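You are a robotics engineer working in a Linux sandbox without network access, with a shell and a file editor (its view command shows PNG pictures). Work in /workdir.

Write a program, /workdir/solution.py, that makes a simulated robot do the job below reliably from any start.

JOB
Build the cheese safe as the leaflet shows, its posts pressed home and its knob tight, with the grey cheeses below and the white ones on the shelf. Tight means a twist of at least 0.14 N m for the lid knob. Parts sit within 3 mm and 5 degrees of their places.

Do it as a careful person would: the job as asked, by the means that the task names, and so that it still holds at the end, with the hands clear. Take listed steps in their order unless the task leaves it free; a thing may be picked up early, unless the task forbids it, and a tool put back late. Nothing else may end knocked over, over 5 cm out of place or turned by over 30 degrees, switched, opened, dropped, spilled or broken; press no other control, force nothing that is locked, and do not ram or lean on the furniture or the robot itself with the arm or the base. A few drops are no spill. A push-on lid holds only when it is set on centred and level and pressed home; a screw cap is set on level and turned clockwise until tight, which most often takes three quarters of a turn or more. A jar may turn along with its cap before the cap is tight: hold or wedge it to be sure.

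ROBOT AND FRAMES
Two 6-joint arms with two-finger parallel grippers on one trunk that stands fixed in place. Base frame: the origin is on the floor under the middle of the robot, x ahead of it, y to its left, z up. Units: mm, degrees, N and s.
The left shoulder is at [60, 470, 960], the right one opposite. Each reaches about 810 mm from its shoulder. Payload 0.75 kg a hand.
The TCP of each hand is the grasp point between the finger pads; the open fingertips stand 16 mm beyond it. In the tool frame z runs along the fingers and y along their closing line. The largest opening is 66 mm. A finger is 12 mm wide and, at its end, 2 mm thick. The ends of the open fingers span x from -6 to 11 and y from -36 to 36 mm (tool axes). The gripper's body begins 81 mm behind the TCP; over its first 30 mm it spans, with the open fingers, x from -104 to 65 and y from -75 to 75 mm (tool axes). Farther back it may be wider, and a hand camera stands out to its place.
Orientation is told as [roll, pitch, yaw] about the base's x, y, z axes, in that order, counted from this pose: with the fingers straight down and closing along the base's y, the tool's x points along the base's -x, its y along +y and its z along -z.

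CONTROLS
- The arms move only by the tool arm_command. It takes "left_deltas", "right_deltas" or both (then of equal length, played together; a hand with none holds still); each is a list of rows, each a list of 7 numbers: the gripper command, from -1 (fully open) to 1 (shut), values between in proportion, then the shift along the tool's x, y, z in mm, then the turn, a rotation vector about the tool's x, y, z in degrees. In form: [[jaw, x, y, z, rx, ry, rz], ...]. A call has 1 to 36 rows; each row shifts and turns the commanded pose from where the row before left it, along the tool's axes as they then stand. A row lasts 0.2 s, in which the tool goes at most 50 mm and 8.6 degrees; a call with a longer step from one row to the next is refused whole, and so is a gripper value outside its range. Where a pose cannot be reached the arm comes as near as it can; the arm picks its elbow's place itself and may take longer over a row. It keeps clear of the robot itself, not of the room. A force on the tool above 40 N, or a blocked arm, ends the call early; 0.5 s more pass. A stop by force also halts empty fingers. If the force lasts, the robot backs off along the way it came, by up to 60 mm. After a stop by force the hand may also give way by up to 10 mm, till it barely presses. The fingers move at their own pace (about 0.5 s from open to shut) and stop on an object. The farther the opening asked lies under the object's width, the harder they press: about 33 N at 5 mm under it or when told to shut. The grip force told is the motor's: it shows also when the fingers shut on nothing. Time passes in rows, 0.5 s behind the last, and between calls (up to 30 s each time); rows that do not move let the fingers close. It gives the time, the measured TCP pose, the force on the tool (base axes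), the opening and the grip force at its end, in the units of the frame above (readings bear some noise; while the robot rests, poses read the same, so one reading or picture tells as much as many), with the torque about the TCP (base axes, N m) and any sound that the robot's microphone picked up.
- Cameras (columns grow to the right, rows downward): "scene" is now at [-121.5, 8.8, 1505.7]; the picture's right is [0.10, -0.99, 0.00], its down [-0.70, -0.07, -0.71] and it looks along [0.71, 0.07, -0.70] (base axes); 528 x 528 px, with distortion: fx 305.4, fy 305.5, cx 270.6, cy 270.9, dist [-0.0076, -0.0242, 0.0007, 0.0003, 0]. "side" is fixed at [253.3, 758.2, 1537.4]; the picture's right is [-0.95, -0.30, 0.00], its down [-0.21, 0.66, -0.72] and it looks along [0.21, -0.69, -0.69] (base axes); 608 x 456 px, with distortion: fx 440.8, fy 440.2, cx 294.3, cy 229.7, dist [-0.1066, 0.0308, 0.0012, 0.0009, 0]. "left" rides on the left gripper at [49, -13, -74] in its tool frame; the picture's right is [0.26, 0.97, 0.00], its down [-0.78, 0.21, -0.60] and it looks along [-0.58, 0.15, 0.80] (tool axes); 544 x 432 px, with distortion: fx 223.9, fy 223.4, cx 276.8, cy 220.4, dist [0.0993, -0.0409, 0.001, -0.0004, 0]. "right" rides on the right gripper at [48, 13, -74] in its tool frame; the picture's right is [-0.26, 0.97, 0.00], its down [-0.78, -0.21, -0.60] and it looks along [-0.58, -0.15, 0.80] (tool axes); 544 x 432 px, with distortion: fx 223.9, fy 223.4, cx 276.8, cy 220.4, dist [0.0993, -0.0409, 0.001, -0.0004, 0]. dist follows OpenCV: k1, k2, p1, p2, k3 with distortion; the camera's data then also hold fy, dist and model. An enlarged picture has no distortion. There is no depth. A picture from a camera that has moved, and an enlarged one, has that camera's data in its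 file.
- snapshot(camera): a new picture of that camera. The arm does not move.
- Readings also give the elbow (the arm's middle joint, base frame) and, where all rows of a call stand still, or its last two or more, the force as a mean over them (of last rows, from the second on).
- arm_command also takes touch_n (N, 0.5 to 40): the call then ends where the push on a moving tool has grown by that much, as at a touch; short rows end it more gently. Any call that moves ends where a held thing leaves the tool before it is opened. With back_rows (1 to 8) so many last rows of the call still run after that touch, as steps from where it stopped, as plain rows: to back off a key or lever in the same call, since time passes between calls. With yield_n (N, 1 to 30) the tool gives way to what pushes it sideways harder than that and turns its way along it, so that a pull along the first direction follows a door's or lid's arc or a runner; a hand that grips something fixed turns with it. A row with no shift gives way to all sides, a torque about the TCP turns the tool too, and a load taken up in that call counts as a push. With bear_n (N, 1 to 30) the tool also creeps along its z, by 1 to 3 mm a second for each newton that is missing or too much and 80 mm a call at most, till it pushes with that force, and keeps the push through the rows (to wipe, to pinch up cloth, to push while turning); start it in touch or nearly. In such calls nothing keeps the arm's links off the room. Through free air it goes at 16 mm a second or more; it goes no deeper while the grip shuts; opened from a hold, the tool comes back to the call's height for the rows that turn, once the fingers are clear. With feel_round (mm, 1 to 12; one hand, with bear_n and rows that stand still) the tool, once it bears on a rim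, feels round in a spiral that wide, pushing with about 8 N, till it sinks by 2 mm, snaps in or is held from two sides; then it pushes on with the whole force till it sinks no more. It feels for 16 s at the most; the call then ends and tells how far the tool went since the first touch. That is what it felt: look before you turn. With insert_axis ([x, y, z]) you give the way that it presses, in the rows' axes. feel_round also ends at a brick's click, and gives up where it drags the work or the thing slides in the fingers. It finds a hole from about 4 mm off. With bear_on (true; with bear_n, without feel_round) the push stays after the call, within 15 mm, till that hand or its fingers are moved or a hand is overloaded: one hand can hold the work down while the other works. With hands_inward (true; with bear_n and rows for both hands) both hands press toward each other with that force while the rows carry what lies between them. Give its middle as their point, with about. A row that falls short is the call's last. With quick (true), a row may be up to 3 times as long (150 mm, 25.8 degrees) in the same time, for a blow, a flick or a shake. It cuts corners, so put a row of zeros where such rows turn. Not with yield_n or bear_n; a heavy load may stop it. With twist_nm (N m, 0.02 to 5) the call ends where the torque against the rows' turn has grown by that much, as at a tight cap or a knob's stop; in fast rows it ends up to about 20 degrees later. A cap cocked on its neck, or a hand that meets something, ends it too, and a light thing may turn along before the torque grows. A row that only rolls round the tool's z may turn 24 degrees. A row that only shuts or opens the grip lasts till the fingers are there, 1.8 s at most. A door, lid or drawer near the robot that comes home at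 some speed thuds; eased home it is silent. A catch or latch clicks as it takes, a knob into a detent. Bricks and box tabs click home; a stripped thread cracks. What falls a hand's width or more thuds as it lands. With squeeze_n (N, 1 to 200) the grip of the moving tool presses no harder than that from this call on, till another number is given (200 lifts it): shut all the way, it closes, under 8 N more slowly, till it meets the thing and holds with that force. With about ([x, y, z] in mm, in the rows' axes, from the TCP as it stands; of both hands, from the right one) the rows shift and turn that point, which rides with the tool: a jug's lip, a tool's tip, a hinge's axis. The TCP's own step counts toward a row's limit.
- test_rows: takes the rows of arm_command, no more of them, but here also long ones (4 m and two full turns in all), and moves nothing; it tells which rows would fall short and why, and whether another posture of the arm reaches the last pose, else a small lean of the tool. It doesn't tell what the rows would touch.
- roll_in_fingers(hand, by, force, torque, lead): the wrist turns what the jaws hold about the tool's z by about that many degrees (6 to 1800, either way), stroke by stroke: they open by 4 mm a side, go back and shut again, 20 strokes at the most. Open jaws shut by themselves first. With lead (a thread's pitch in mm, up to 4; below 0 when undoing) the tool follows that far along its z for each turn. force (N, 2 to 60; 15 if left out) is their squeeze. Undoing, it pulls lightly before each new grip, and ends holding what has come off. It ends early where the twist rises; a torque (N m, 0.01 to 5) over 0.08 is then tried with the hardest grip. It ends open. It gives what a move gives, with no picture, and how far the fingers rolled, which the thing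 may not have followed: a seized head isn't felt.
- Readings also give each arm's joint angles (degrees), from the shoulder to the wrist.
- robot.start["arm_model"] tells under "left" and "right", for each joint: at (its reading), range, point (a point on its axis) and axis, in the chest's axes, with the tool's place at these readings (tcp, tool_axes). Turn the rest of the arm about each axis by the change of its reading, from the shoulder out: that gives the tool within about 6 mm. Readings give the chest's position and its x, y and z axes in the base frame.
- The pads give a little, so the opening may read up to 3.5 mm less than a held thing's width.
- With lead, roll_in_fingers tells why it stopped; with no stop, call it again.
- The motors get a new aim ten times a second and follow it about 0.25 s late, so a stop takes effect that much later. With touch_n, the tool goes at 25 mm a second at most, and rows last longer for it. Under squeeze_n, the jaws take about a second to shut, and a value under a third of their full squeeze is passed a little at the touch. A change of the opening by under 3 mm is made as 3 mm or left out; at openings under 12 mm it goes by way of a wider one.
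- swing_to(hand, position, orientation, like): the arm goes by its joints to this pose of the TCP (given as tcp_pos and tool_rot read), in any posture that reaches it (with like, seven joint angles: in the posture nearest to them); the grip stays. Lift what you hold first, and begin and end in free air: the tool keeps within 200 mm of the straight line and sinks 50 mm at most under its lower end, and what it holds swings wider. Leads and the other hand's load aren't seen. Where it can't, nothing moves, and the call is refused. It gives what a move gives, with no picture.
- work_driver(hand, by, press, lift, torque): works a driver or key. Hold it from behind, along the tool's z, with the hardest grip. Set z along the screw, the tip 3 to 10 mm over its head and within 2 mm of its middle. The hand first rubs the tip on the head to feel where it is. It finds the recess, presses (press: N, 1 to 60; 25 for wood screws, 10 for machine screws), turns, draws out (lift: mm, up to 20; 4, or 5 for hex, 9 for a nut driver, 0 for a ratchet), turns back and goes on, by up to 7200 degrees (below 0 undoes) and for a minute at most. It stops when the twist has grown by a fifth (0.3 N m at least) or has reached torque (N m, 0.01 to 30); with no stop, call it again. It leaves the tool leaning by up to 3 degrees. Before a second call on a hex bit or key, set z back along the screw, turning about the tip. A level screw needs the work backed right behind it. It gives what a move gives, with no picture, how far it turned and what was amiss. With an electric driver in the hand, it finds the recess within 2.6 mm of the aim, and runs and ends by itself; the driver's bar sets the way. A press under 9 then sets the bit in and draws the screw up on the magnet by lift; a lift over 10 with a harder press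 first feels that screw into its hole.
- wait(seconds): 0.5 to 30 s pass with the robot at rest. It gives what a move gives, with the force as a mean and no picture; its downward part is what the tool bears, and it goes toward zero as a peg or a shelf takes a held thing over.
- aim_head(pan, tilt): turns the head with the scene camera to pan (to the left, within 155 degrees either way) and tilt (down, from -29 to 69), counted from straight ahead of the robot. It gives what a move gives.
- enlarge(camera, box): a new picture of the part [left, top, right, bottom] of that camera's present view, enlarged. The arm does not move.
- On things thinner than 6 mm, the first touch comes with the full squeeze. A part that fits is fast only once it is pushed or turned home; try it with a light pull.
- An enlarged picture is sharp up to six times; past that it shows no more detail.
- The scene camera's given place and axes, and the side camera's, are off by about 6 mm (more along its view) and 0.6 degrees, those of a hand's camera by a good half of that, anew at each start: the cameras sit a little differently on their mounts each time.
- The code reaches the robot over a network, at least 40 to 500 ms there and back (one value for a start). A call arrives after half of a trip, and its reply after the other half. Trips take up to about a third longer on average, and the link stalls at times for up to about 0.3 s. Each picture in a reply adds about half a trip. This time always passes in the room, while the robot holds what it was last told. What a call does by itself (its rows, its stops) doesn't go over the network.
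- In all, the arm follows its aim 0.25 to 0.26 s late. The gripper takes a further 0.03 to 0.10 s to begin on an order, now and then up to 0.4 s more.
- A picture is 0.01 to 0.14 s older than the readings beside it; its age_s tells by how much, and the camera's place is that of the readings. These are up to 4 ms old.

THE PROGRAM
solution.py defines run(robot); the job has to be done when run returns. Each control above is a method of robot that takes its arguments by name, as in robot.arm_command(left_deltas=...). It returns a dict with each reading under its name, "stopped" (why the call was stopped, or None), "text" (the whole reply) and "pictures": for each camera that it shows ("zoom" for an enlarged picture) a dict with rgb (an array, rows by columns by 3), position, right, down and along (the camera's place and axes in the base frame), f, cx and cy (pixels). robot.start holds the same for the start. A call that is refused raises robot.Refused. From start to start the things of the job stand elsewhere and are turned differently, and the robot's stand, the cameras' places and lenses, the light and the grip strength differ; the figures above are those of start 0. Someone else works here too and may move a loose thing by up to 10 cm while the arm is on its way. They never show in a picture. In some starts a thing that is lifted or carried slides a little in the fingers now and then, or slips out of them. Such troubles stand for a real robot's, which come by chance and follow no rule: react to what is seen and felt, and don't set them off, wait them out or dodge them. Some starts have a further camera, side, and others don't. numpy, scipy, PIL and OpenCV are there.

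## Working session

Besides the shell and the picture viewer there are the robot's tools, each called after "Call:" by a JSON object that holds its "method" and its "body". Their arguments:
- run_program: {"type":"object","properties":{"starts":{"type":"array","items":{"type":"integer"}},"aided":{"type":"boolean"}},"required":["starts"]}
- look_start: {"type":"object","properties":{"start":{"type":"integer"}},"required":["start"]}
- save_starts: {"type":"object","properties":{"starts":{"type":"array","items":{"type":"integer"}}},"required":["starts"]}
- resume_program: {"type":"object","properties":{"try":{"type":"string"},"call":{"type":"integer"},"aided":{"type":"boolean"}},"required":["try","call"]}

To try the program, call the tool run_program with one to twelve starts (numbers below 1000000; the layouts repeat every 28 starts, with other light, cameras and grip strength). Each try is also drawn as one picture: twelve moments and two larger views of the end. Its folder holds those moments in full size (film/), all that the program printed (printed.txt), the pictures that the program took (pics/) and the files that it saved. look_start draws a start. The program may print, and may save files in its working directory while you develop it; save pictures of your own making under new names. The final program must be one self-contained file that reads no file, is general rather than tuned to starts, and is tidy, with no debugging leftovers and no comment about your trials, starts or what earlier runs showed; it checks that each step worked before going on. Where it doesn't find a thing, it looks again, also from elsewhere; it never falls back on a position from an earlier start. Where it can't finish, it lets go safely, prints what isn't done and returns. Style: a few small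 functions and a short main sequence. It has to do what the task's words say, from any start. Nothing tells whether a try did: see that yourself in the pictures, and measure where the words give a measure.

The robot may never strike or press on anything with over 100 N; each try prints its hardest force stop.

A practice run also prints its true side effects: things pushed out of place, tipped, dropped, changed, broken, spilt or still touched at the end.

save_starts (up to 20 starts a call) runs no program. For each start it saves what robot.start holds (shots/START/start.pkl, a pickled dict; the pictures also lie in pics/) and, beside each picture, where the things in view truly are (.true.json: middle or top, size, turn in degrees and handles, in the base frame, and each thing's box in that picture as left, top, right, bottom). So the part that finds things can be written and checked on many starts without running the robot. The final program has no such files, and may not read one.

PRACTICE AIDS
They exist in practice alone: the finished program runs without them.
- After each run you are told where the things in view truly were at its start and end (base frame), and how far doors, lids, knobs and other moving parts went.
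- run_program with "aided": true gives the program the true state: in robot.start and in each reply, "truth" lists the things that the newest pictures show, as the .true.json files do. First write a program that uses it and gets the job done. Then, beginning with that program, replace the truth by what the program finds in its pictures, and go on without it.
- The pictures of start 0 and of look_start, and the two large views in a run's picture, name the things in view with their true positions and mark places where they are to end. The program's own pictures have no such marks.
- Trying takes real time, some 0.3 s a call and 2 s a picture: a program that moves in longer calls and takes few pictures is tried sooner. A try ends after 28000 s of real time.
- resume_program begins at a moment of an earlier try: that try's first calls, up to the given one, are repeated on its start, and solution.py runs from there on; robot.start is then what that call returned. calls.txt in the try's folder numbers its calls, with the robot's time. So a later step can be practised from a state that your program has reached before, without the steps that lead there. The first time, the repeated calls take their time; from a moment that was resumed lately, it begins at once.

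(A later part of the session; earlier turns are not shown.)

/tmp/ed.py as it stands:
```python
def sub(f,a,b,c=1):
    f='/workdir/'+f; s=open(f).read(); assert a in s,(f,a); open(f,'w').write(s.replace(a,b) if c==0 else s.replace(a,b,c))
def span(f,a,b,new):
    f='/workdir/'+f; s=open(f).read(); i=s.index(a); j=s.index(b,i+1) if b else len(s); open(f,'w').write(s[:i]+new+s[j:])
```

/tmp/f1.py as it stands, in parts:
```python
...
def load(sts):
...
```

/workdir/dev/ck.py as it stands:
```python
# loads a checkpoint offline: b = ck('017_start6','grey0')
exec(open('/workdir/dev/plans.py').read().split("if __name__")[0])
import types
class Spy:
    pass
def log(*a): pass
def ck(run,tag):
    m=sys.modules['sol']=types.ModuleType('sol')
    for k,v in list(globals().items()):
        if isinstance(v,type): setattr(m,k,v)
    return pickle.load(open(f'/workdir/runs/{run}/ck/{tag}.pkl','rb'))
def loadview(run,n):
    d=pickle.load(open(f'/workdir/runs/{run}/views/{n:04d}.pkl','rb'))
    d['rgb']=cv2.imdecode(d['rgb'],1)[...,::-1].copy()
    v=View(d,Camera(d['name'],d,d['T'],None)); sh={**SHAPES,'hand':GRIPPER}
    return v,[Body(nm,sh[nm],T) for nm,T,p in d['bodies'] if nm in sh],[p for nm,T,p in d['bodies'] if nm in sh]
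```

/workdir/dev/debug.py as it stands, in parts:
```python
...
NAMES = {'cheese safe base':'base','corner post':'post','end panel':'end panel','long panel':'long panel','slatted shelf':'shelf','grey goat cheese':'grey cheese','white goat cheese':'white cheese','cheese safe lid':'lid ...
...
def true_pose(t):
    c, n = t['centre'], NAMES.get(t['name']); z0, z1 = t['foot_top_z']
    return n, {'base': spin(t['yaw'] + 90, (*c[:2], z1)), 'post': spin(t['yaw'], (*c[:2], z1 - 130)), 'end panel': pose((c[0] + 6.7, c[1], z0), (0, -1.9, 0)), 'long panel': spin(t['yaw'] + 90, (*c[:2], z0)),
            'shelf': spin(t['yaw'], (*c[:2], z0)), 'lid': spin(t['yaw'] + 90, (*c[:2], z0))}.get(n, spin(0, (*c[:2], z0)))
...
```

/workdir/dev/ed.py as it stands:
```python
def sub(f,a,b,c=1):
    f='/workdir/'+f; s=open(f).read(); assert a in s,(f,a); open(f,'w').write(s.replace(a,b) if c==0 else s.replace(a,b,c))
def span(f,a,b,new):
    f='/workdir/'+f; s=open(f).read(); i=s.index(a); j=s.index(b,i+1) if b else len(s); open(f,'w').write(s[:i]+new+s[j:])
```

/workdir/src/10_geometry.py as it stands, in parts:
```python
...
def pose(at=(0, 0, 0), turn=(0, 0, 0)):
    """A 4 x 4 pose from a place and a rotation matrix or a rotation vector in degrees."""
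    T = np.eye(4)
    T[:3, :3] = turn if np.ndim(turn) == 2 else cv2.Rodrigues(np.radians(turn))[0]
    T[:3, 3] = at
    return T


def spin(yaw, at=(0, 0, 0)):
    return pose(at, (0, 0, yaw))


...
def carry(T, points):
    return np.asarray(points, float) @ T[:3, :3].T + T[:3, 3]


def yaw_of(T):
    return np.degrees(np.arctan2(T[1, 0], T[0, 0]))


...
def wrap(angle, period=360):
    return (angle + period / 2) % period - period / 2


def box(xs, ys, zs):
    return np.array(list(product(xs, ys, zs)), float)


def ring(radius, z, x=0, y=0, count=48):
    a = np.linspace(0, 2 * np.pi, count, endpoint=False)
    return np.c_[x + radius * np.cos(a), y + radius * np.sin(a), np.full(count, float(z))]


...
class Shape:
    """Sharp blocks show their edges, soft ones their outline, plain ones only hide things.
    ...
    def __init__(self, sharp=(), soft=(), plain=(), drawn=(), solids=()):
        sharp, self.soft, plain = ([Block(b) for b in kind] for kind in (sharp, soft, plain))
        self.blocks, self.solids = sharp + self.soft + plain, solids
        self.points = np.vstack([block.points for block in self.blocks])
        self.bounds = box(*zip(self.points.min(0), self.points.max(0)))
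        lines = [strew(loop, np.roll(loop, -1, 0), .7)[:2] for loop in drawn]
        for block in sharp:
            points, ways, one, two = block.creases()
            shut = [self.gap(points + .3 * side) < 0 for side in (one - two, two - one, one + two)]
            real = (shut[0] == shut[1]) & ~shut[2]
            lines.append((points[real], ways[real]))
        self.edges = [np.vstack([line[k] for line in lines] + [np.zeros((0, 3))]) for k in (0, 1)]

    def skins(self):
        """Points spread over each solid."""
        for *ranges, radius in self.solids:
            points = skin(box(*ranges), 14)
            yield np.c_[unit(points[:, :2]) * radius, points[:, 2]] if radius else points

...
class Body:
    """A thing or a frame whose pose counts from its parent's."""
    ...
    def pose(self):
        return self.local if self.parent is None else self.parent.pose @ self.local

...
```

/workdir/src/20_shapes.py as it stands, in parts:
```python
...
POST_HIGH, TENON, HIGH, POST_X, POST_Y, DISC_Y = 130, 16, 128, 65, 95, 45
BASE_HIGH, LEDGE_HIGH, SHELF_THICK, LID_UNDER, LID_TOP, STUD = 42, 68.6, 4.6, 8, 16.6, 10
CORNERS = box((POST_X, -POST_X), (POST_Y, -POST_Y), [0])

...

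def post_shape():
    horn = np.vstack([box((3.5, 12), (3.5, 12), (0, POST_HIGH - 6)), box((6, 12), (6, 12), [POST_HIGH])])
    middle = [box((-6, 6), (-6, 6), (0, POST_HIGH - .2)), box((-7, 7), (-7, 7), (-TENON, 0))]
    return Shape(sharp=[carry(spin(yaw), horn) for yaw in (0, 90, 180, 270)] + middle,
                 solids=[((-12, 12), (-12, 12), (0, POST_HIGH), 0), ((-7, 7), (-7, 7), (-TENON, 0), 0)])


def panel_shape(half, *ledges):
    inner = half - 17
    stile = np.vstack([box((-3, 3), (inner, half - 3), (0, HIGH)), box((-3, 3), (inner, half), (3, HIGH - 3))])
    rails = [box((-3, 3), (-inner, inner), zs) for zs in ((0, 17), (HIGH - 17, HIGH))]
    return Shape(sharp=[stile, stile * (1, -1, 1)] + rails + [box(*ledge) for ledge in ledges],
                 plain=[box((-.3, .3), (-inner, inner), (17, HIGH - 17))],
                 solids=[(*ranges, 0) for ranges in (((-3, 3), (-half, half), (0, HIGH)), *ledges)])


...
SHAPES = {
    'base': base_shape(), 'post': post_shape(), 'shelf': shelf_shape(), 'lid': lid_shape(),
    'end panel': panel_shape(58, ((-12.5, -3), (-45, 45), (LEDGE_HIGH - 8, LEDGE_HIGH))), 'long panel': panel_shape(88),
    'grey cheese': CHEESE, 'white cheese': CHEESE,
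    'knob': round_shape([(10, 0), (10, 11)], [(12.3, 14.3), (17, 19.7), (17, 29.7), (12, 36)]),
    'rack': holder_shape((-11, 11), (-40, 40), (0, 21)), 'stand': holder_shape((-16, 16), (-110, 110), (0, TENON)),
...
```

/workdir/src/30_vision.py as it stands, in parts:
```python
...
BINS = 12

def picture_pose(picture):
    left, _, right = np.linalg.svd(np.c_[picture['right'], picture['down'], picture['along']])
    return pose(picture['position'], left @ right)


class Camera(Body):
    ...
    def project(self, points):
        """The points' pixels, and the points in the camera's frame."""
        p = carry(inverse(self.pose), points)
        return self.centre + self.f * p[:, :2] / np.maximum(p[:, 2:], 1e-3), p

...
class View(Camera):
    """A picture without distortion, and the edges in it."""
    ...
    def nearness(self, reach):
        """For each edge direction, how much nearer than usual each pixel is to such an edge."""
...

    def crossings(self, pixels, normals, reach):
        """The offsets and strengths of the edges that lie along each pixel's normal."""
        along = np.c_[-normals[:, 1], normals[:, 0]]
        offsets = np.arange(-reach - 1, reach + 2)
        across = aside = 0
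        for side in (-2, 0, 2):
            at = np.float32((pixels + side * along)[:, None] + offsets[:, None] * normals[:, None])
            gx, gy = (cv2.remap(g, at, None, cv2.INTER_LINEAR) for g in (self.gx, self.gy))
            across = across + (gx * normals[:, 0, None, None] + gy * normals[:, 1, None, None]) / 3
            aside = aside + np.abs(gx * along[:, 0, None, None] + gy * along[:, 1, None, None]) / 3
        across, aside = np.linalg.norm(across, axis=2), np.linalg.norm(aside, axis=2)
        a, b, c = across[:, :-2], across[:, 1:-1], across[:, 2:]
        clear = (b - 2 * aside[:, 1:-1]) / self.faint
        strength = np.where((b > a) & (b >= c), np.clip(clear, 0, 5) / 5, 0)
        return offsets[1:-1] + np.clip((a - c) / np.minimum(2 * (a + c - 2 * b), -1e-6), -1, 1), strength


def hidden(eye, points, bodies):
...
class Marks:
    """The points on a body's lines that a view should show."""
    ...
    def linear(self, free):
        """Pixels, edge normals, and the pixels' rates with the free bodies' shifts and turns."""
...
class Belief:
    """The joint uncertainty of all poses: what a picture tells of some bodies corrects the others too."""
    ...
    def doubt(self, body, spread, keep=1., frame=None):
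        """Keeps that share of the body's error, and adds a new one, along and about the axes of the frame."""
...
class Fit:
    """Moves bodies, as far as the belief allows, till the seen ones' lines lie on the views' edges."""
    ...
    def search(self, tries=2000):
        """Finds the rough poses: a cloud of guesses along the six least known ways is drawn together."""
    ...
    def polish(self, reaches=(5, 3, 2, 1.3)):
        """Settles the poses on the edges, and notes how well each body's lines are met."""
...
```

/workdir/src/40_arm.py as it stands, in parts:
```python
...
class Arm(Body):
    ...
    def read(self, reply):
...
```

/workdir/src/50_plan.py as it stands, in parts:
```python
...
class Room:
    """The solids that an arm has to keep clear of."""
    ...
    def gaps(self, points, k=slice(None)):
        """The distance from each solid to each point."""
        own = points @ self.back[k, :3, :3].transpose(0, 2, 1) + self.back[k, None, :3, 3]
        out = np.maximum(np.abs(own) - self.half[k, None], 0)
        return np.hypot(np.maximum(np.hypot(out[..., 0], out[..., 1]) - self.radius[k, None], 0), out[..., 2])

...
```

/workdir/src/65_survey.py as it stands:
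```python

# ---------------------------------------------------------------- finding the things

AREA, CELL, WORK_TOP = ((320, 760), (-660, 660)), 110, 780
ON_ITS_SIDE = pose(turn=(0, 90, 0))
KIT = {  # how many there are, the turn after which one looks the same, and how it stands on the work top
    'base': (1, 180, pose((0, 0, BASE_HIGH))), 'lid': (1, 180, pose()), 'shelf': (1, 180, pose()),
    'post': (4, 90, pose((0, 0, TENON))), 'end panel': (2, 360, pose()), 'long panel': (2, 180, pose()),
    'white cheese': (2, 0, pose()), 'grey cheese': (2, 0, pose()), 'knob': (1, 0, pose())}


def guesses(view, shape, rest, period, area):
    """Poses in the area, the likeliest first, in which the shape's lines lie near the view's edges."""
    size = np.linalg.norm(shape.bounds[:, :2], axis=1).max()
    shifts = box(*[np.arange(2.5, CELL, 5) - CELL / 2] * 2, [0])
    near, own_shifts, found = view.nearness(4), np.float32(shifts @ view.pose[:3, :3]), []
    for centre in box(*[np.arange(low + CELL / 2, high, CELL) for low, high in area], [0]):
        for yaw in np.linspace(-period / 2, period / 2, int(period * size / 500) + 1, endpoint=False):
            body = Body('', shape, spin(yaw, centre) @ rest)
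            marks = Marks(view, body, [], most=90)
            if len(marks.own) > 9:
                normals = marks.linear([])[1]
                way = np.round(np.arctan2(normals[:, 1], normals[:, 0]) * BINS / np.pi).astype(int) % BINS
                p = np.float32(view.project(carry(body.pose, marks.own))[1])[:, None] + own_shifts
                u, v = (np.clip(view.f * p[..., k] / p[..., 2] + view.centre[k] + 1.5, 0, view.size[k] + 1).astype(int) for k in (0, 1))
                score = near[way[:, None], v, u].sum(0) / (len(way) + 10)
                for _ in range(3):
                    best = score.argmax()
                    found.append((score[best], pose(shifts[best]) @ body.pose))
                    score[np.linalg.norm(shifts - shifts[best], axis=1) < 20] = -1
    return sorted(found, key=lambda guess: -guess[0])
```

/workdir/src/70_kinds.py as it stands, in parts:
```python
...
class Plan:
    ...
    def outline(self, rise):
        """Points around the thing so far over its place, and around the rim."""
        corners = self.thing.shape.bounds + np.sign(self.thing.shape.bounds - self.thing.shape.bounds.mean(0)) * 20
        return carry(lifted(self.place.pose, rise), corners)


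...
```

View /tmp/m.png

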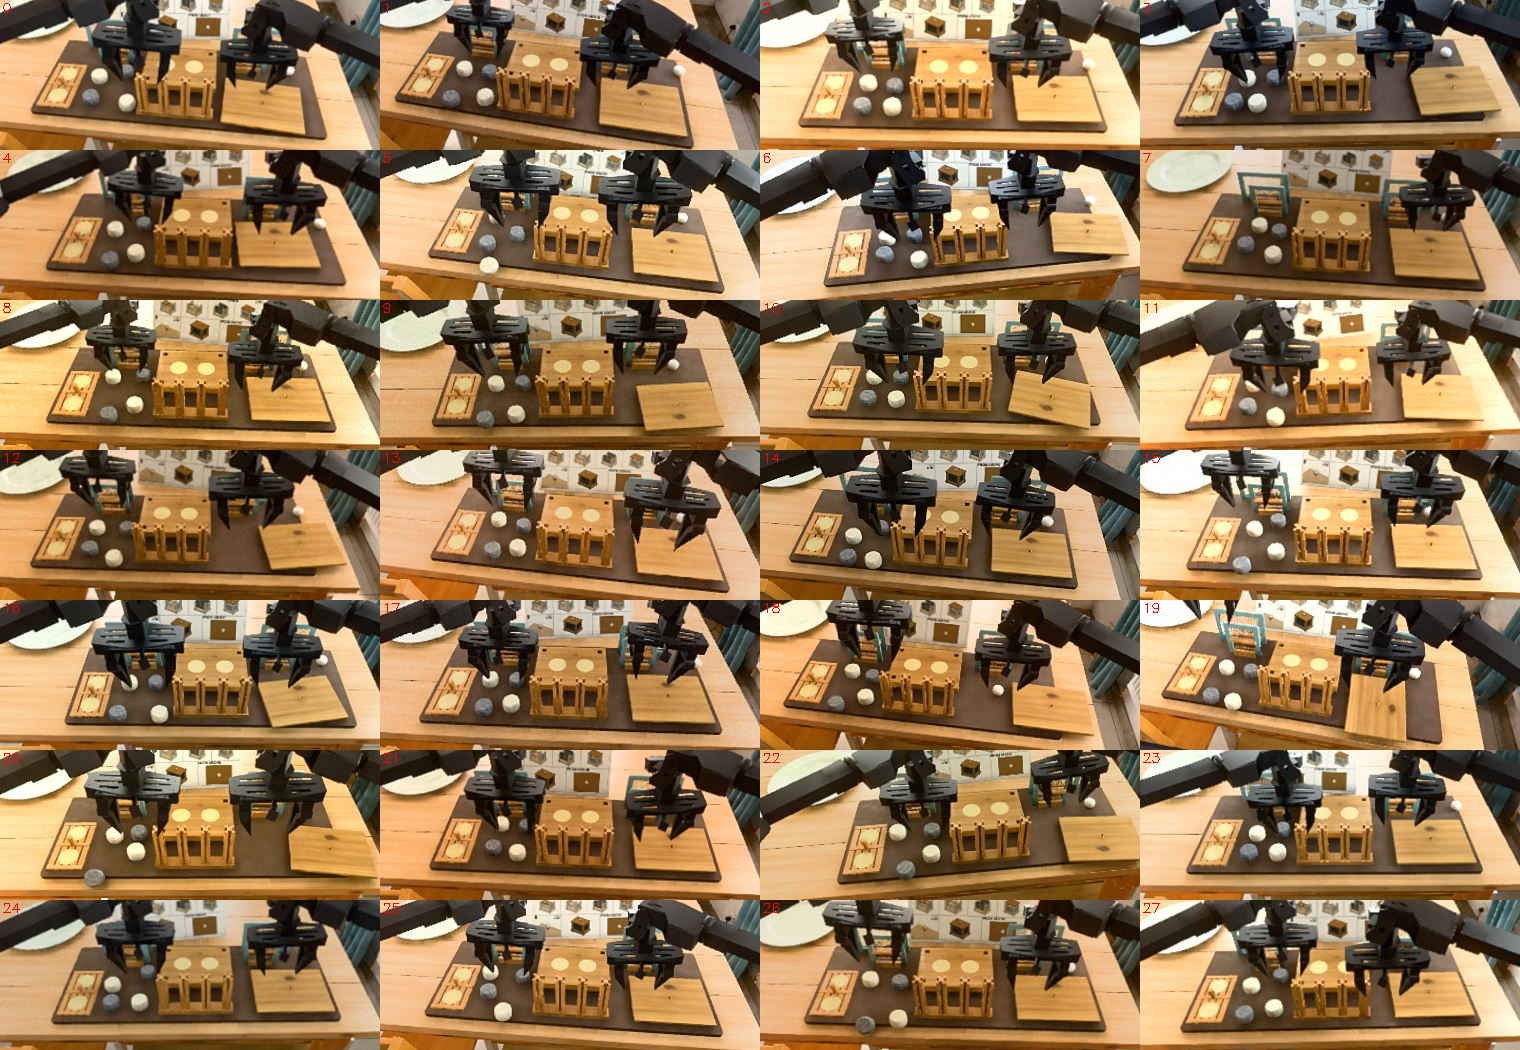

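```bash
cd /workdir; cat > /tmp/c.py <<'E'
exec(open('/workdir/dev/ck.py').read())
import collections
R=collections.defaultdict(list)
for run in sorted(glob.glob('/workdir/runs/01[67]_start*')):
  fs=sorted(glob.glob(run+'/views/*.pkl'))
  for f in fs[:9]:
    v,bodies,par=loadview(run.split('/')[-1],int(f[-8:-4]))
    def col(b,pts):
        P=carry(b.pose,pts); px,p=v.project(P); ok=(p[:,2]>20)&(px>3).all(1)&(px<v.size-4).all(1)&~hidden(v.at,P,[x for x in bodies if x is not b])
        if ok.sum()>=2: px=px[ok].astype(int); return np.median(v.rgb[px[:,1],px[:,0]],0)
    for b in bodies:
        pts={'end panel':box([-3],(-30,0,30),[120]),'long panel':box([0],(-60,0,60),[120]),'grey cheese':ring(10,32,count=8),'white cheese':ring(10,32,count=8),'knob':ring(5,36,count=6),'lid':ring(60,16,count=8),'base':box((-50,50),(-10,0,10),[0]),'shelf':box([0],(-40,-30,30,40),[7])}.get(b.name)
        if pts is not None:
            c=col(b,pts)
            if c is not None: R[b.name,v.name=='scene'].append(c)
    c=col(Body('',None,pose((0,0,784))),np.array([[350,100,0],[350,-60,0],[350,0,0],[600,430,0],[470,160,0]]))
    if c is not None: R['mat',v.name=='scene'].append(c)
for k,c in sorted(R.items()):
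    c=np.array(c)+8.; L=np.log(c); P=lambda x:np.percentile(x,[2,50,98]).round(2)
    print(k,len(c),'blue',P(L[:,2]-L[:,0]),'green',P(L[:,1]-(L[:,0]+L[:,2])/2),'lum',P(L.mean(1)))
E
python3 /tmp/c.py
```

```text
('base', False) 128 blue [-1.15 -0.75  0.19] green [-0.    0.12  0.24] lum [2.81 4.9  5.26]
('base', True) 16 blue [-1.08 -0.9  -0.64] green [0.1  0.14 0.21] lum [4.55 4.84 5.16]
('end panel', False) 53 blue [-0.05  0.12  0.29] green [0.11 0.14 0.2 ] lum [4.15 4.69 5.28]
('end panel', True) 32 blue [-0.07  0.13  0.34] green [0.1  0.14 0.19] lum [4.28 4.61 5.08]
('grey cheese', False) 171 blue [-0.84  0.01  0.19] green [-0.05  0.01  0.15] lum [2.75 4.66 5.15]
('grey cheese', True) 32 blue [-0.12 -0.02  0.16] green [-0.01  0.01  0.05] lum [4.62 4.86 5.18]
('knob', False) 40 blue [-0.13 -0.06  0.03] green [-0.    0.02  0.03] lum [5.35 5.54 5.57]
('knob', True) 16 blue [-0.24 -0.05  0.07] green [0.   0.02 0.06] lum [5.43 5.52 5.57]
('lid', False) 86 blue [-0.98 -0.36  0.13] green [-0.03  0.04  0.19] lum [4.21 5.04 5.47]
('lid', True) 16 blue [-1.02 -0.86 -0.65] green [0.1  0.15 0.18] lum [4.63 4.91 5.21]
('long panel', False) 20 blue [0.02 0.17 0.33] green [0.13 0.16 0.2 ] lum [4.29 4.69 5.33]
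('long panel', True) 32 blue [-0.07  0.1   0.38] green [0.07 0.14 0.21] lum [4.33 4.66 5.25]
('mat', False) 101 blue [-1.07 -0.57  0.04] green [-0.13  0.06  0.21] lum [3.24 4.62 5.14]
('mat', True) 16 blue [-1.17 -0.86 -0.63] green [0.07 0.12 0.23] lum [4.32 4.7  5.  ]
('shelf', False) 48 blue [-1.04 -0.73  0.15] green [-0.01  0.06  0.16] lum [4.39 4.99 5.22]
('shelf', True) 16 blue [-1.11 -0.84 -0.64] green [0.06 0.09 0.16] lum [4.45 5.02 5.25]
('white cheese', False) 172 blue [-0.82 -0.17  0.21] green [-0.03  0.05  0.12] lum [2.91 5.33 5.51]
('white cheese', True) 32 blue [-0.27 -0.18 -0.03] green [0.04 0.05 0.1 ] lum [5.19 5.37 5.53]
```

```bash
cd /workdir; cat > /tmp/e.py <<'E'
exec(open('/workdir/dev/ed.py').read())
span('src/20_shapes.py','def post_shape','def panel_shape','''def post_shape(*places):
    horn = np.vstack([box((3.5, 12), (3.5, 12), (0, POST_HIGH - 6)), box((6, 12), (6, 12), [POST_HIGH])])
    blocks = [carry(spin(yaw), horn) for yaw in (0, 90, 180, 270)]
    blocks += [box((-6, 6), (-6, 6), (0, POST_HIGH - .2)), box((-7, 7), (-7, 7), (-TENON, 0))]
    return Shape(sharp=[block + (0, y, 0) for block, y in product(blocks, places)],
                 solids=[((-r, r), (y - r, y + r), zs, 0) for r, zs in ((12, (0, POST_HIGH)), (7, (-TENON, 0))) for y in places])


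''')
sub('src/20_shapes.py',"'post': post_shape(),","'post': post_shape(0), 'row of posts': post_shape(*ROW),")
sub('src/20_shapes.py',"CORNERS = box((POST_X, -POST_X), (POST_Y, -POST_Y), [0])","CORNERS, ROW = box((POST_X, -POST_X), (POST_Y, -POST_Y), [0]), (-90, -30, 30, 90)")
sub('src/30_vision.py','''    def crossings(''','''    def likeness(self, tint):
        """How much the colour at or next to each pixel is like this blueness, greenness and brightness."""
        if tint not in self.maps:
            mix = np.array([[-1, 0, 1], [-.5, 1, -.5], [1 / 3] * 3])
            tints = np.log(cv2.blur(self.rgb, (3, 3)) + 8.) @ mix.T
            like = np.exp(-(((tints - tint) / (.3, .09, .5)) ** 2).sum(2) / 2)
            self.maps[tint] = np.pad(cv2.dilate(np.float32(like), np.ones((7, 7))), 1)
        return self.maps[tint]

    def crossings(''')
sub('src/30_vision.py','''def picture_pose''','''def bin_of(normals):
    return np.round(np.arctan2(normals[:, 1], normals[:, 0]) * BINS / np.pi).astype(int) % BINS


def picture_pose''')
sub('src/30_vision.py','''                way = np.round(np.arctan2(normals[:, 1], normals[:, 0]) * BINS / np.pi).astype(int) % BINS
                score += m.view.nearness(reach)[way[:, None], v, u].sum(0)''','''                score += m.view.nearness(reach)[bin_of(normals)[:, None], v, u].sum(0)''')
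open('/workdir/src/65_survey.py','w').write('''
# ---------------------------------------------------------------- finding the things

AREA, CELL = ((320, 760), (-660, 660)), 220
WOOD, TEAL, GREY, WHITE = (-.85, .12, 4.9), (.13, .14, 4.65), (0, .01, 4.65), (-.15, .04, 5.45)
KIT = {  # how many there are, the turn after which one looks the same, its origin's height, and its tint
    'base': (1, 180, BASE_HIGH, WOOD), 'lid': (1, 180, 0, WOOD), 'shelf': (1, 180, 0, WOOD),
    'row of posts': (1, 180, TENON, WOOD), 'end panel': (2, 360, 0, TEAL), 'long panel': (2, 180, 0, TEAL),
    'white cheese': (2, 0, 0, WHITE), 'grey cheese': (2, 0, 0, GREY), 'knob': (1, 0, 0, WHITE)}


def support(marks, near, shifts):
    """For each shift of the body, how well a map of edges bears out its marks."""
    view = marks.view
    p = np.float32(view.project(carry(marks.body.pose, marks.own))[1])[:, None] + np.float32(shifts @ view.pose[:3, :3])
    u, v = (np.clip(view.f * p[..., k] / p[..., 2] + view.centre[k] + 1.5, 0, view.size[k] + 1).astype(int) for k in (0, 1))
    return near[bin_of(marks.linear([])[1])[:, None], v, u].sum(0) / (len(p) + 10)


def guesses(view, name, rest, period, area):
    """Poses in the area, the likeliest first, in which the shape's lines lie near edges of its colour."""
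    shape, near, found = SHAPES[name], view.nearness(4) * view.likeness(KIT[name][3]), []
    size = np.linalg.norm(shape.bounds[:, :2], axis=1).max()
    shifts = box(*[np.arange(2.5, CELL, 5) - CELL / 2] * 2, [0])
    for centre in box(*[np.arange(low + CELL / 2, high, CELL) for low, high in area], [0]):
        for yaw in np.linspace(0, period, int(period * size / 500) + 1, endpoint=False):
            marks = Marks(view, Body(name, shape, spin(yaw, centre) @ rest), [], most=90)
            score = support(marks, near, shifts)
            for _ in range(5):
                best = score.argmax()
                found.append((score[best], pose(shifts[best]) @ marks.body.pose))
                score[np.linalg.norm(shifts - shifts[best], axis=1) < 20] = -1
    return [T for _, T in sorted(found, key=lambda guess: -guess[0])]
''')
E
python3 /tmp/e.py; cat dev/world.py dev/vis.py | head -20; cat > /tmp/t.py <<'E'
exec(open('/workdir/dev/ck.py').read())
def loadpano(f):
    d=pickle.load(open(f,'rb')); d['rgb']=cv2.imdecode(d['rgb'],1)[...,::-1].copy()
    return View(d,Camera('scene',d,d['T'],None)),d
def inside(shape,T,things):
    return things and (Room(things).gaps(carry(T,np.vstack(list(shape.skins())))).min(0)==0).mean()>.03
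for f in sorted(glob.glob('/workdir/pano/*start.pkl'))[int(sys.argv[1])::2][:3]:
    v,d=loadpano(f); print(f); things=[]
    for name,(count,period,z,tint) in KIT.items():
        shape=SHAPES[name]
        t=time.time(); G=guesses(v,name,pose((0,0,780+z)),period,AREA); out=[]; t1=time.time()-t
        tr=[true_pose(x)[1] for x in d['truth'] if NAMES.get(x['name'],'')==name.replace('row of posts','post')]
        if 'row' in name: tr=[np.mean(tr,0)]
        tried=[]
        for T in G:
            if any(np.linalg.norm(T[:3,3]-U[:3,3])<12 and abs(wrap(yaw_of(T)-yaw_of(U),period or 1))<12 for U in tried) or inside(shape,T,things): continue
            tried.append(T)
            body,bel=Body(name,shape,T),Belief(); bel.doubt(body,(4,4,3,1,1,4))
            fit=Fit([v],[body],things,bel).search(600).polish(); n,sh=fit.count(body)
            m=Marks(v,body,things)
            out.append((support(m,v.nearness(2)*v.likeness(tint),np.zeros((1,3)))[0],n,len(tried),body))
            if len(tried)>=30: break
        out.sort(key=lambda o:-o[0]); txt=[]; k=0
        for s,n,r,b in out:
            if not inside(shape,b.pose,things):
                txt.append('%.2f/%d#%d%s'%(s,n,r,'*' if min(np.linalg.norm((b.pose-U)[:2,3]) for U in tr)<25 else '')); k+=1
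                if k<=count: things.append(b)
                if k>count+1: break
        print(' ',name,'%.0f+%.0fs'%(t1,time.time()-t-t1),*txt)
E
export OMP_NUM_THREADS=1; (python3 /tmp/t.py 0 > /tmp/a.txt &  python3 /tmp/t.py 1 > /tmp/b.txt; wait); cat /tmp/a.txt /tmp/b.txt
```

```text
exec(open('/workdir/dev/vis.py').read())
def unjpg(p):
    p={k:(np.array(v,float) if isinstance(v,list) else v) for k,v in p.items()}; p['rgb']=cv2.imdecode(p['rgb'],1)[...,::-1].copy(); return p
import json,glob,sys,time,pickle
for _f in sorted(glob.glob('/workdir/src/*.py')):
    exec(compile(open(_f).read(),_f,'exec'))
np.set_printoptions(precision=2,suppress=True,linewidth=200)
sys.path.insert(0,'/workdir')
from mont import mont
def loadpic(f):
    d=json.load(open(f[:-4]+'.json')); d={k:(np.array(v,float) if isinstance(v,list) else v) for k,v in d.items()}
    d['rgb']=cv2.imread(f)[...,::-1].copy(); return undist(d)
def undist(d):
    d=dict(d)
    if 'dist' in d:
        K=np.array([[d['f'],0,d['cx']],[0,d['fy'],d['cy']],[0,0,1]]); K2=K.copy();K2[1,1]=d['f']
        d['rgb']=cv2.undistort(d['rgb'],K,np.array(d['dist'],float),None,K2)
    return d
def campose(d):
    R=np.c_[d['right'],d['down'],d['along']]; u,_,v=np.linalg.svd(R)
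/workdir/pano/016_start0_start.pkl
  base 4+1s 0.46/186#16* 0.20/220#5 0.16/218#24
  lid 4+1s 0.38/123#1* 0.36/132#4 0.34/134#15
  shelf 8+2s 0.48/220#11* 0.20/210#17 0.18/220#20
  row of posts 16+4s 0.28/220#4* 0.10/164#17 0.10/220#11
  end panel 4+1s 0.35/122#4* 0.31/116#1* 0.30/70#2 0.28/115#26
  long panel 3+1s 0.39/114#18* 0.39/118#1* 0.32/68#14 0.32/65#2
  white cheese 0+1s 0.42/26#8* 0.38/29#2* 0.14/30#30 0.14/33#12
  grey cheese 0+1s 0.30/30#1* 0.25/28#2* 0.15/34#13 0.12/25#16
  knob 0+1s 0.38/24#1* 0.17/26#16 0.16/28#13
/workdir/pano/016_start22_start.pkl
  base 4+1s 0.36/177#1* 0.26/220#19 0.24/220#28
  lid 4+1s 0.46/118#1* 0.42/152#2 0.40/142#13
  shelf 9+2s 0.51/220#1* 0.47/44#26 0.31/21#24
  row of posts 16+4s 0.07/220#8 0.07/220#6 0.07/220#2
  end panel 4+1s 0.28/120#13* 0.26/52#6 0.22/117#20* 0.16/77#27
  long panel 3+1s 0.39/113#1* 0.31/146#13 0.21/71#22 0.19/81#28
  white cheese 0+1s 0.34/30#1* 0.29/30#2* 0.18/31#7 0.18/26#15
  grey cheese 0+1s 0.28/31#1* 0.25/28#2* 0.09/25#5 0.06/30#21
  knob 0+1s 0.33/22#1 0.12/20#5 0.09/23#11
/workdir/pano/016_start3_start.pkl
  base 4+1s 0.35/182#6* 0.17/220#14 0.15/220#25
  lid 3+1s 0.39/124#1 0.28/149#28 0.24/139#4
  shelf 8+2s 0.41/220#1 0.18/51#19 0.12/47#14
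  row of posts 16+4s 0.20/220#1* 0.05/220#26 0.04/220#25
  end panel 4+1s 0.30/121#5* 0.27/120#12 0.25/114#17 0.23/123#14
  long panel 3+1s 0.42/111#2 0.40/119#13 0.24/122#24* 0.18/58#21
  white cheese 0+1s 0.33/32#2 0.33/27#1 0.20/20#6 0.17/19#3
  grey cheese 0+1s 0.28/29#1 0.28/34#2 0.16/18#3 0.16/28#4
  knob 0+1s 0.35/21#1 0.13/18#5 0.11/27#6
/workdir/pano/016_start1_start.pkl
  base 4+1s 0.44/189#1* 0.23/220#12 0.22/220#4
  lid 3+1s 0.49/131#1* 0.37/133#10 0.35/134#13
  shelf 8+2s 0.46/220#4* 0.20/204#26 0.18/202#3
  row of posts 16+4s 0.19/220#3* 0.06/178#23 0.05/220#11
  end panel 4+1s 0.34/127#1* 0.30/114#3* 0.30/123#13 0.24/67#10
  long panel 3+1s 0.47/123#19* 0.44/113#4* 0.43/98#17* 0.28/70#2
  white cheese 0+1s 0.37/28#1* 0.34/28#2* 0.17/14#6 0.16/8#17
  grey cheese 0+1s 0.34/32#1* 0.31/25#2* 0.18/14#4 0.17/8#11
  knob 0+1s 0.30/22#1* 0.15/23#10 0.14/17#14
/workdir/pano/016_start2_start.pkl
  base 4+1s 0.39/190#1* 0.21/220#13 0.20/192#21
  lid 3+1s 0.40/123#2* 0.37/136#11 0.35/114#1
  shelf 9+2s 0.47/220#1* 0.20/217#17 0.12/85#15
  row of posts 16+4s 0.21/220#5* 0.08/185#14 0.08/220#13
  end panel 4+1s 0.32/73#4 0.29/114#8* 0.29/65#10 0.29/65#5
  long panel 3+1s 0.41/105#20* 0.26/60#8 0.23/149#16* 0.20/94#12
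  white cheese 0+1s 0.40/28#2* 0.38/28#1* 0.26/28#9 0.22/26#4
  grey cheese 0+1s 0.28/28#2* 0.23/26#1* 0.10/36#7 0.09/24#11
  knob 0+1s 0.35/24#1* 0.17/31#16 0.15/21#3
/workdir/pano/016_start4_start.pkl
  base 5+1s 0.40/175#1* 0.23/220#25 0.22/220#27
  lid 3+1s 0.43/116#1* 0.33/110#18 0.30/129#13
  shelf 8+2s 0.47/220#1* 0.20/220#26 0.18/216#24
  row of posts 16+3s 0.11/220#1* 0.06/220#22 0.05/220#9
  end panel 4+1s 0.26/60#20 0.25/120#1* 0.21/49#2 0.20/69#14
  long panel 3+1s 0.40/97#1* 0.30/144#18* 0.21/95#6 0.18/77#4
  white cheese 0+1s 0.35/28#30* 0.33/30#2* 0.14/21#6 0.14/27#8
  grey cheese 0+1s 0.32/30#8* 0.25/26#2* 0.12/27#10 0.10/33#3
  knob 0+1s 0.30/22#1* 0.17/18#3 0.13/23#7
```

```bash
cd /workdir; cat > /tmp/e.py <<'E'
exec(open('/workdir/dev/ed.py').read())
span('src/30_vision.py','    def likeness(','    def crossings(','''    def likeness(self, tint):
        """How much each pixel's colour is like this blueness, greenness and brightness."""
        if tint not in self.maps:
            tints = np.log(cv2.blur(self.rgb, (3, 3)) + 8.) @ np.array([[-1, 0, 1], [-.5, 1, -.5], [1 / 3] * 3]).T
            like = np.exp(-(((tints - tint) / (.35, .1, .55)) ** 4).sum(2) / 2)
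            self.maps[tint] = np.pad(cv2.blur(np.float32(like), (3, 3)), 1)
        return self.maps[tint]

''')
sub('src/10_geometry.py',"self.blocks, self.solids = sharp + self.soft + plain, solids","self.shown, self.blocks, self.solids = sharp + self.soft, sharp + self.soft + plain, solids")
span('src/65_survey.py','def support','def guesses','''def support(marks, reach, shifts=np.zeros((1, 3))):
    """For each shift of the body: how near its marks lie to edges, and how well its colour fills just its outline."""
    view, body = marks.view, marks.body
    (pixels, normals, _), mask = marks.linear([]), np.zeros(view.size[::-1], np.uint8)
    for block in body.shape.shown:
        cv2.fillConvexPoly(mask, cv2.convexHull(np.int32(view.project(carry(body.pose, block.points))[0] + .5)), 1)
    p = np.float32(view.project(carry(body.pose, marks.own))[1])[:, None] + np.float32(shifts @ view.pose[:3, :3])
    at = view.f * p[..., :2] / p[..., 2:] + np.float32(view.centre + 1.5)

    def read(picture, aside, *layer):
        return picture[(*layer, *(np.clip(at[..., k] + aside[:, k, None], 0, view.size[k] + 1).astype(int) for k in (1, 0)))]

    edges = read(view.nearness(reach), 0 * normals, bin_of(normals)[:, None]).sum(0) / (len(p) + 10)
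    like = np.vstack([read(view.likeness(KIT[body.name][3]), side * normals) for side in (-5, 5)])
    inside = np.hstack([mask[tuple(np.int32(pixels + side * normals + .5).T[::-1])] > 0 for side in (-5, 5)])
    return edges, like[inside].sum(0) / (inside.sum() + 4) - .7 * like[~inside].sum(0) / ((~inside).sum() + 4)


''')
sub('src/65_survey.py',"shape, near, found = SHAPES[name], view.nearness(4) * view.likeness(KIT[name][3]), []","shape, found = SHAPES[name], []")
sub('src/65_survey.py',"score = support(marks, near, shifts)","score = sum(support(marks, 4, shifts))")
sub('../tmp/t.py',"out.append((support(m,v.nearness(2)*v.likeness(tint),np.zeros((1,3)))[0],n,len(tried),body))","e,c=support(m,2); body.txt='%.2f+%.2f'%(e[0],c[0]); out.append((e[0]+c[0],n,len(tried),body))")
sub('../tmp/t.py',"'%.2f/%d#%d%s'%(s,n,r,'*' if min(np.linalg.norm((b.pose-U)[:2,3]) for U in tr)<25","'%s/%d#%d%s'%(b.txt,n,r,'*' if min(np.linalg.norm((b.pose-U)[:2,3]) for U in tr)<33")
sub('../tmp/t.py',"if k>count+1: break","if k>count: break")
E
python3 /tmp/e.py; export OMP_NUM_THREADS=1; (python3 /tmp/t.py 0 > /tmp/a.txt &  python3 /tmp/t.py 1 > /tmp/b.txt; wait); cat /tmp/a.txt /tmp/b.txt
```

```text
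/workdir/pano/016_start0_start.pkl
  base 8+1s 0.21+0.69/220#3 0.52+0.38/186#7*
  lid 7+0s 0.28+0.63/100#1 0.36+0.48/137#5
  shelf 11+2s 0.51+0.74/220#1* 0.24+0.66/56#13
  row of posts 18+4s 0.43+0.13/220#30* 0.02+0.39/220#9
  end panel 6+1s 0.46+0.62/118#1* 0.40+0.58/116#2* 0.40+0.56/119#17
  long panel 4+1s 0.49+0.88/119#2* 0.46+0.82/118#1* 0.31+0.72/65#3
  white cheese 0+1s 0.50+0.74/25#1* 0.52+0.67/30#2* 0.34+0.31/30#5
  grey cheese 0+1s 0.34+0.76/30#1* 0.29+0.58/28#2* 0.11+0.46/26#5
  knob 0+1s 0.49+0.55/24#1* 0.17+0.46/26#5
/workdir/pano/016_start22_start.pkl
  base 8+1s 0.23+0.70/212#2 0.26+0.50/220#7
  lid 7+0s 0.43+0.54/150#5 0.42+0.31/118#23
  shelf 11+2s 0.54+0.68/220#1* 0.45+0.59/40#11
  row of posts 19+4s 0.15+0.33/158#18 0.01+0.41/220#2
  end panel 7+1s 0.44+0.47/120#1* 0.38+0.53/117#2* 0.32+0.52/113#6
  long panel 5+1s 0.49+0.74/115#8 0.50+0.66/114#3* 0.31+0.47/51#2
  white cheese 0+1s 0.50+0.65/30#1* 0.52+0.51/30#2* 0.43+0.25/32#3
  grey cheese 0+1s 0.45+0.65/31#2* 0.33+0.52/28#1* 0.08+0.29/32#11
  knob 0+1s 0.49+0.45/22#1* 0.05+0.54/28#13
/workdir/pano/016_start3_start.pkl
  base 8+1s 0.23+0.70/220#15 0.51+0.35/183#4*
  lid 7+1s 0.28+0.48/98#5 0.28+0.48/100#16
  shelf 11+2s 0.52+0.71/220#1* 0.16+0.36/60#8
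  row of posts 19+4s 0.22+0.21/173#6 0.20+0.14/182#7
  end panel 7+1s 0.38+0.54/120#1* 0.42+0.48/121#3* 0.36+0.47/114#14
  long panel 5+1s 0.51+0.73/118#28 0.54+0.69/111#2* 0.33+0.37/124#9
  white cheese 0+1s 0.51+0.59/32#2* 0.50+0.60/27#1* 0.26+0.54/19#4
  grey cheese 0+1s 0.41+0.54/28#1 0.39+0.47/32#2 0.17+0.51/26#4
  knob 0+1s 0.54+0.47/21#1* 0.16+0.49/13#3
/workdir/pano/016_start1_start.pkl
  base 8+1s 0.30+0.95/220#4 0.50+0.42/189#3*
  lid 6+0s 0.35+0.45/131#6 0.26+0.53/98#3
  shelf 11+2s 0.52+0.77/220#1* 0.15+0.59/178#2
  row of posts 18+3s 0.18+0.34/192#2 0.07+0.42/220#19
  end panel 6+1s 0.46+0.58/127#2* 0.41+0.58/116#13* 0.37+0.58/125#17
  long panel 4+1s 0.53+0.89/118#23* 0.48+0.82/110#2* 0.27+0.74/69#3
  white cheese 0+0s 0.51+0.64/28#1* 0.53+0.53/28#2* 0.46+0.21/32#5
  grey cheese 0+1s 0.46+0.69/32#1* 0.33+0.53/28#2* 0.18+0.36/18#5
  knob 0+0s 0.40+0.35/22#1* 0.19+0.41/19#15
/workdir/pano/016_start2_start.pkl
  base 7+1s 0.28+0.65/206#1 0.23+0.56/175#3*
  lid 7+0s 0.23+0.57/95#1 0.31+0.45/129#7
  shelf 11+2s 0.53+0.57/220#1* 0.23+0.47/28#2
  row of posts 18+4s 0.04+0.46/220#2 0.08+0.32/220#14
  end panel 7+1s 0.42+0.55/114#3* 0.44+0.51/115#7* 0.31+0.59/73#26
  long panel 5+1s 0.56+0.83/91#18* 0.52+0.82/115#3* 0.26+0.78/63#1
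  white cheese 0+1s 0.52+0.74/28#2* 0.49+0.71/28#1* 0.38+0.47/30#3
  grey cheese 0+1s 0.39+0.58/30#2* 0.30+0.64/28#20* 0.09+0.33/28#5
  knob 0+1s 0.46+0.27/25#26* 0.18+0.48/23#7
/workdir/pano/016_start4_start.pkl
  base 8+1s 0.26+0.79/204#9 0.50+0.40/175#4*
  lid 7+1s 0.39+0.58/134#8 0.30+0.52/89#27
  shelf 11+2s 0.52+0.77/220#1* 0.40+0.59/42#10
  row of posts 19+4s 0.01+0.45/220#1 0.02+0.43/220#27
  end panel 7+1s 0.35+0.52/117#6 0.37+0.49/120#1* 0.36+0.49/116#3*
  long panel 5+1s 0.47+0.74/106#3* 0.35+0.60/57#16 0.22+0.73/59#1
  white cheese 0+0s 0.51+0.60/28#1* 0.53+0.55/30#2* 0.16+0.43/26#23
  grey cheese 0+0s 0.45+0.67/29#24* 0.28+0.54/24#3* 0.08+0.40/22#4
  knob 0+1s 0.41+0.49/22#1* 0.15+0.42/23#4
```

```bash
cd /workdir; cat > /tmp/e.py <<'E'
exec(open('/workdir/dev/ed.py').read())
span('src/65_survey.py','KIT = {','def support','''ROUND_YAW, ANY_YAW, FACING = [0], range(0, 180, 4), range(-24, 25, 4)
KIT = {  # how many there are, the yaws to try, the origin's height, the tint
    'base': (1, ANY_YAW, BASE_HIGH, WOOD), 'lid': (1, ANY_YAW, 0, WOOD), 'shelf': (1, ANY_YAW, 0, WOOD),
    'row of posts': (1, FACING, TENON, WOOD), 'end panel': (2, FACING, 0, TEAL), 'long panel': (2, FACING, 0, TEAL),
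    'white cheese': (2, ROUND_YAW, 0, WHITE), 'grey cheese': (2, ROUND_YAW, 0, GREY), 'knob': (1, ROUND_YAW, 0, WHITE)}


''')
sub('src/65_survey.py',"return edges, like[inside].sum(0) / (inside.sum() + 4) - .7 * like","return np.maximum(edges, 0), like[inside].sum(0) / (inside.sum() + 4) - .25 * like")
span('src/65_survey.py','def guesses',None,'''def guesses(view, name, rest, area):
    """Poses in the area, the likeliest first, in which the shape's lines lie near edges of its colour."""
    shifts, found = box(*[np.arange(2, CELL, 4) - CELL / 2] * 2, [0]), []
    for centre, yaw in product(box(*[np.arange(low + CELL / 2, high, CELL) for low, high in area], [0]), KIT[name][1]):
        marks = Marks(view, Body(name, SHAPES[name], spin(yaw, centre) @ rest), [], most=90)
        score = np.prod(support(marks, 3, shifts), axis=0)
        for _ in range(5):
            best = score.argmax()
            found.append((score[best], pose(shifts[best]) @ marks.body.pose))
            score[np.linalg.norm(shifts - shifts[best], axis=1) < 15] = -1
    return [T for _, T in sorted(found, key=lambda guess: -guess[0])]
''')
sub('../tmp/t.py',"period,AREA)","AREA)")
sub('../tmp/t.py',"period or 1))<12","180))<10")
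sub('../tmp/t.py',"e[0]+c[0],n","e[0]*c[0],n")
sub('../tmp/t.py',"%.2f+%.2f","%.2fx%.2f")
sub('../tmp/t.py',"<33","<38")
E
python3 /tmp/e.py; export OMP_NUM_THREADS=1; (python3 /tmp/t.py 0 > /tmp/a.txt &  python3 /tmp/t.py 1 > /tmp/b.txt; wait); cat /tmp/a.txt /tmp/b.txt | grep -v "cheese\|shelf"
```

```text
/workdir/pano/016_start0_start.pkl
  base 10+1s 0.52x0.55/184#7* 0.25x0.74/220#2
  lid 8+0s 0.53x0.85/128#1* 0.41x0.66/134#7
  row of posts 7+3s 0.33x0.40/220#4 0.11x0.44/220#14
  end panel 3+1s 0.41x0.52/149#20* 0.39x0.52/143#22* 0.29x0.61/140#4
  long panel 3+1s 0.49x0.89/114#7* 0.48x0.84/115#12* 0.44x0.84/117#15*
  knob 0+1s 0.47x0.55/24#1* 0.18x0.64/26#14
/workdir/pano/016_start22_start.pkl
  base 10+0s 0.25x0.79/220#14 0.47x0.40/179#1*
  lid 9+0s 0.55x0.82/116#1* 0.41x0.57/107#2
  row of posts 7+3s 0.18x0.22/220#12 0.06x0.62/220#4
  end panel 3+1s 0.37x0.47/139#3* 0.36x0.42/154#15* 0.24x0.61/137#7
  long panel 3+1s 0.49x0.78/112#13* 0.47x0.77/118#3* 0.51x0.70/115#2*
  knob 0+1s 0.50x0.45/22#1* 0.13x0.60/15#3
/workdir/pano/016_start3_start.pkl
  base 10+1s 0.50x0.44/186#1* 0.26x0.75/220#9
  lid 9+0s 0.52x0.83/121#9* 0.37x0.62/132#19
  row of posts 7+4s 0.36x0.11/220#3* 0.04x0.58/220#19
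  end panel 3+1s 0.32x0.57/144#1 0.31x0.58/136#24 0.39x0.45/146#4*
  long panel 3+1s 0.46x0.63/159#27* 0.39x0.57/134#26* 0.33x0.61/68#1
  knob 0+1s 0.53x0.52/21#1* 0.17x0.60/15#9
/workdir/pano/016_start1_start.pkl
  base 9+1s 0.49x0.54/184#1* 0.29x0.88/220#9
  lid 8+0s 0.53x0.94/131#1* 0.39x0.59/128#13
  row of posts 7+3s 0.17x0.28/220#1* 0.19x0.22/220#21
  end panel 3+1s 0.32x0.65/155#4 0.40x0.50/159#6* 0.35x0.52/146#22*
  long panel 3+1s 0.42x0.68/143#12* 0.39x0.67/144#16* 0.31x0.36/141#10*
  knob 0+1s 0.41x0.47/23#1* 0.22x0.45/23#14
/workdir/pano/016_start2_start.pkl
  base 10+1s 0.48x0.46/189#1* 0.30x0.69/220#19
  lid 9+1s 0.54x0.77/121#1* 0.31x0.64/127#6
  row of posts 7+3s 0.21x0.28/220#1 0.04x0.51/220#15
  end panel 3+1s 0.39x0.55/147#1* 0.41x0.47/152#2* 0.28x0.57/141#3
  long panel 3+1s 0.55x0.84/104#12* 0.55x0.83/103#17* 0.51x0.84/100#15*
  knob 0+1s 0.45x0.45/25#1* 0.16x0.71/22#17
/workdir/pano/016_start4_start.pkl
  base 10+1s 0.49x0.52/173#1* 0.28x0.75/206#2
  lid 9+0s 0.51x0.85/116#1* 0.39x0.82/132#8
  row of posts 7+3s 0.20x0.41/220#1 0.10x0.36/220#23
  end panel 3+1s 0.27x0.63/138#19 0.28x0.59/126#1 0.33x0.47/143#26*
  long panel 3+1s 0.39x0.63/148#20* 0.23x0.38/153#16 0.27x0.31/156#5*
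  knob 0+1s 0.41x0.49/22#1* 0.19x0.65/24#15
```

```bash
cd /workdir; cat > /tmp/v.py <<'E'
exec(open('/tmp/t.py').read().split('for f in sorted')[0])
ims=[]
for st in (3,22):
    v,d=loadpano(f'/workdir/pano/016_start{st}_start.pkl')
    ims+=[v.rgb[40:440,350:1350,::-1],np.uint8(255*np.dstack([v.likeness(TEAL),v.likeness(WHITE),v.likeness(WOOD)]))[41:441,351:1351]]
cv2.imwrite('/tmp/m.png',np.vstack(ims))
E
python3 /tmp/v.py
```

```text
(no output)
```

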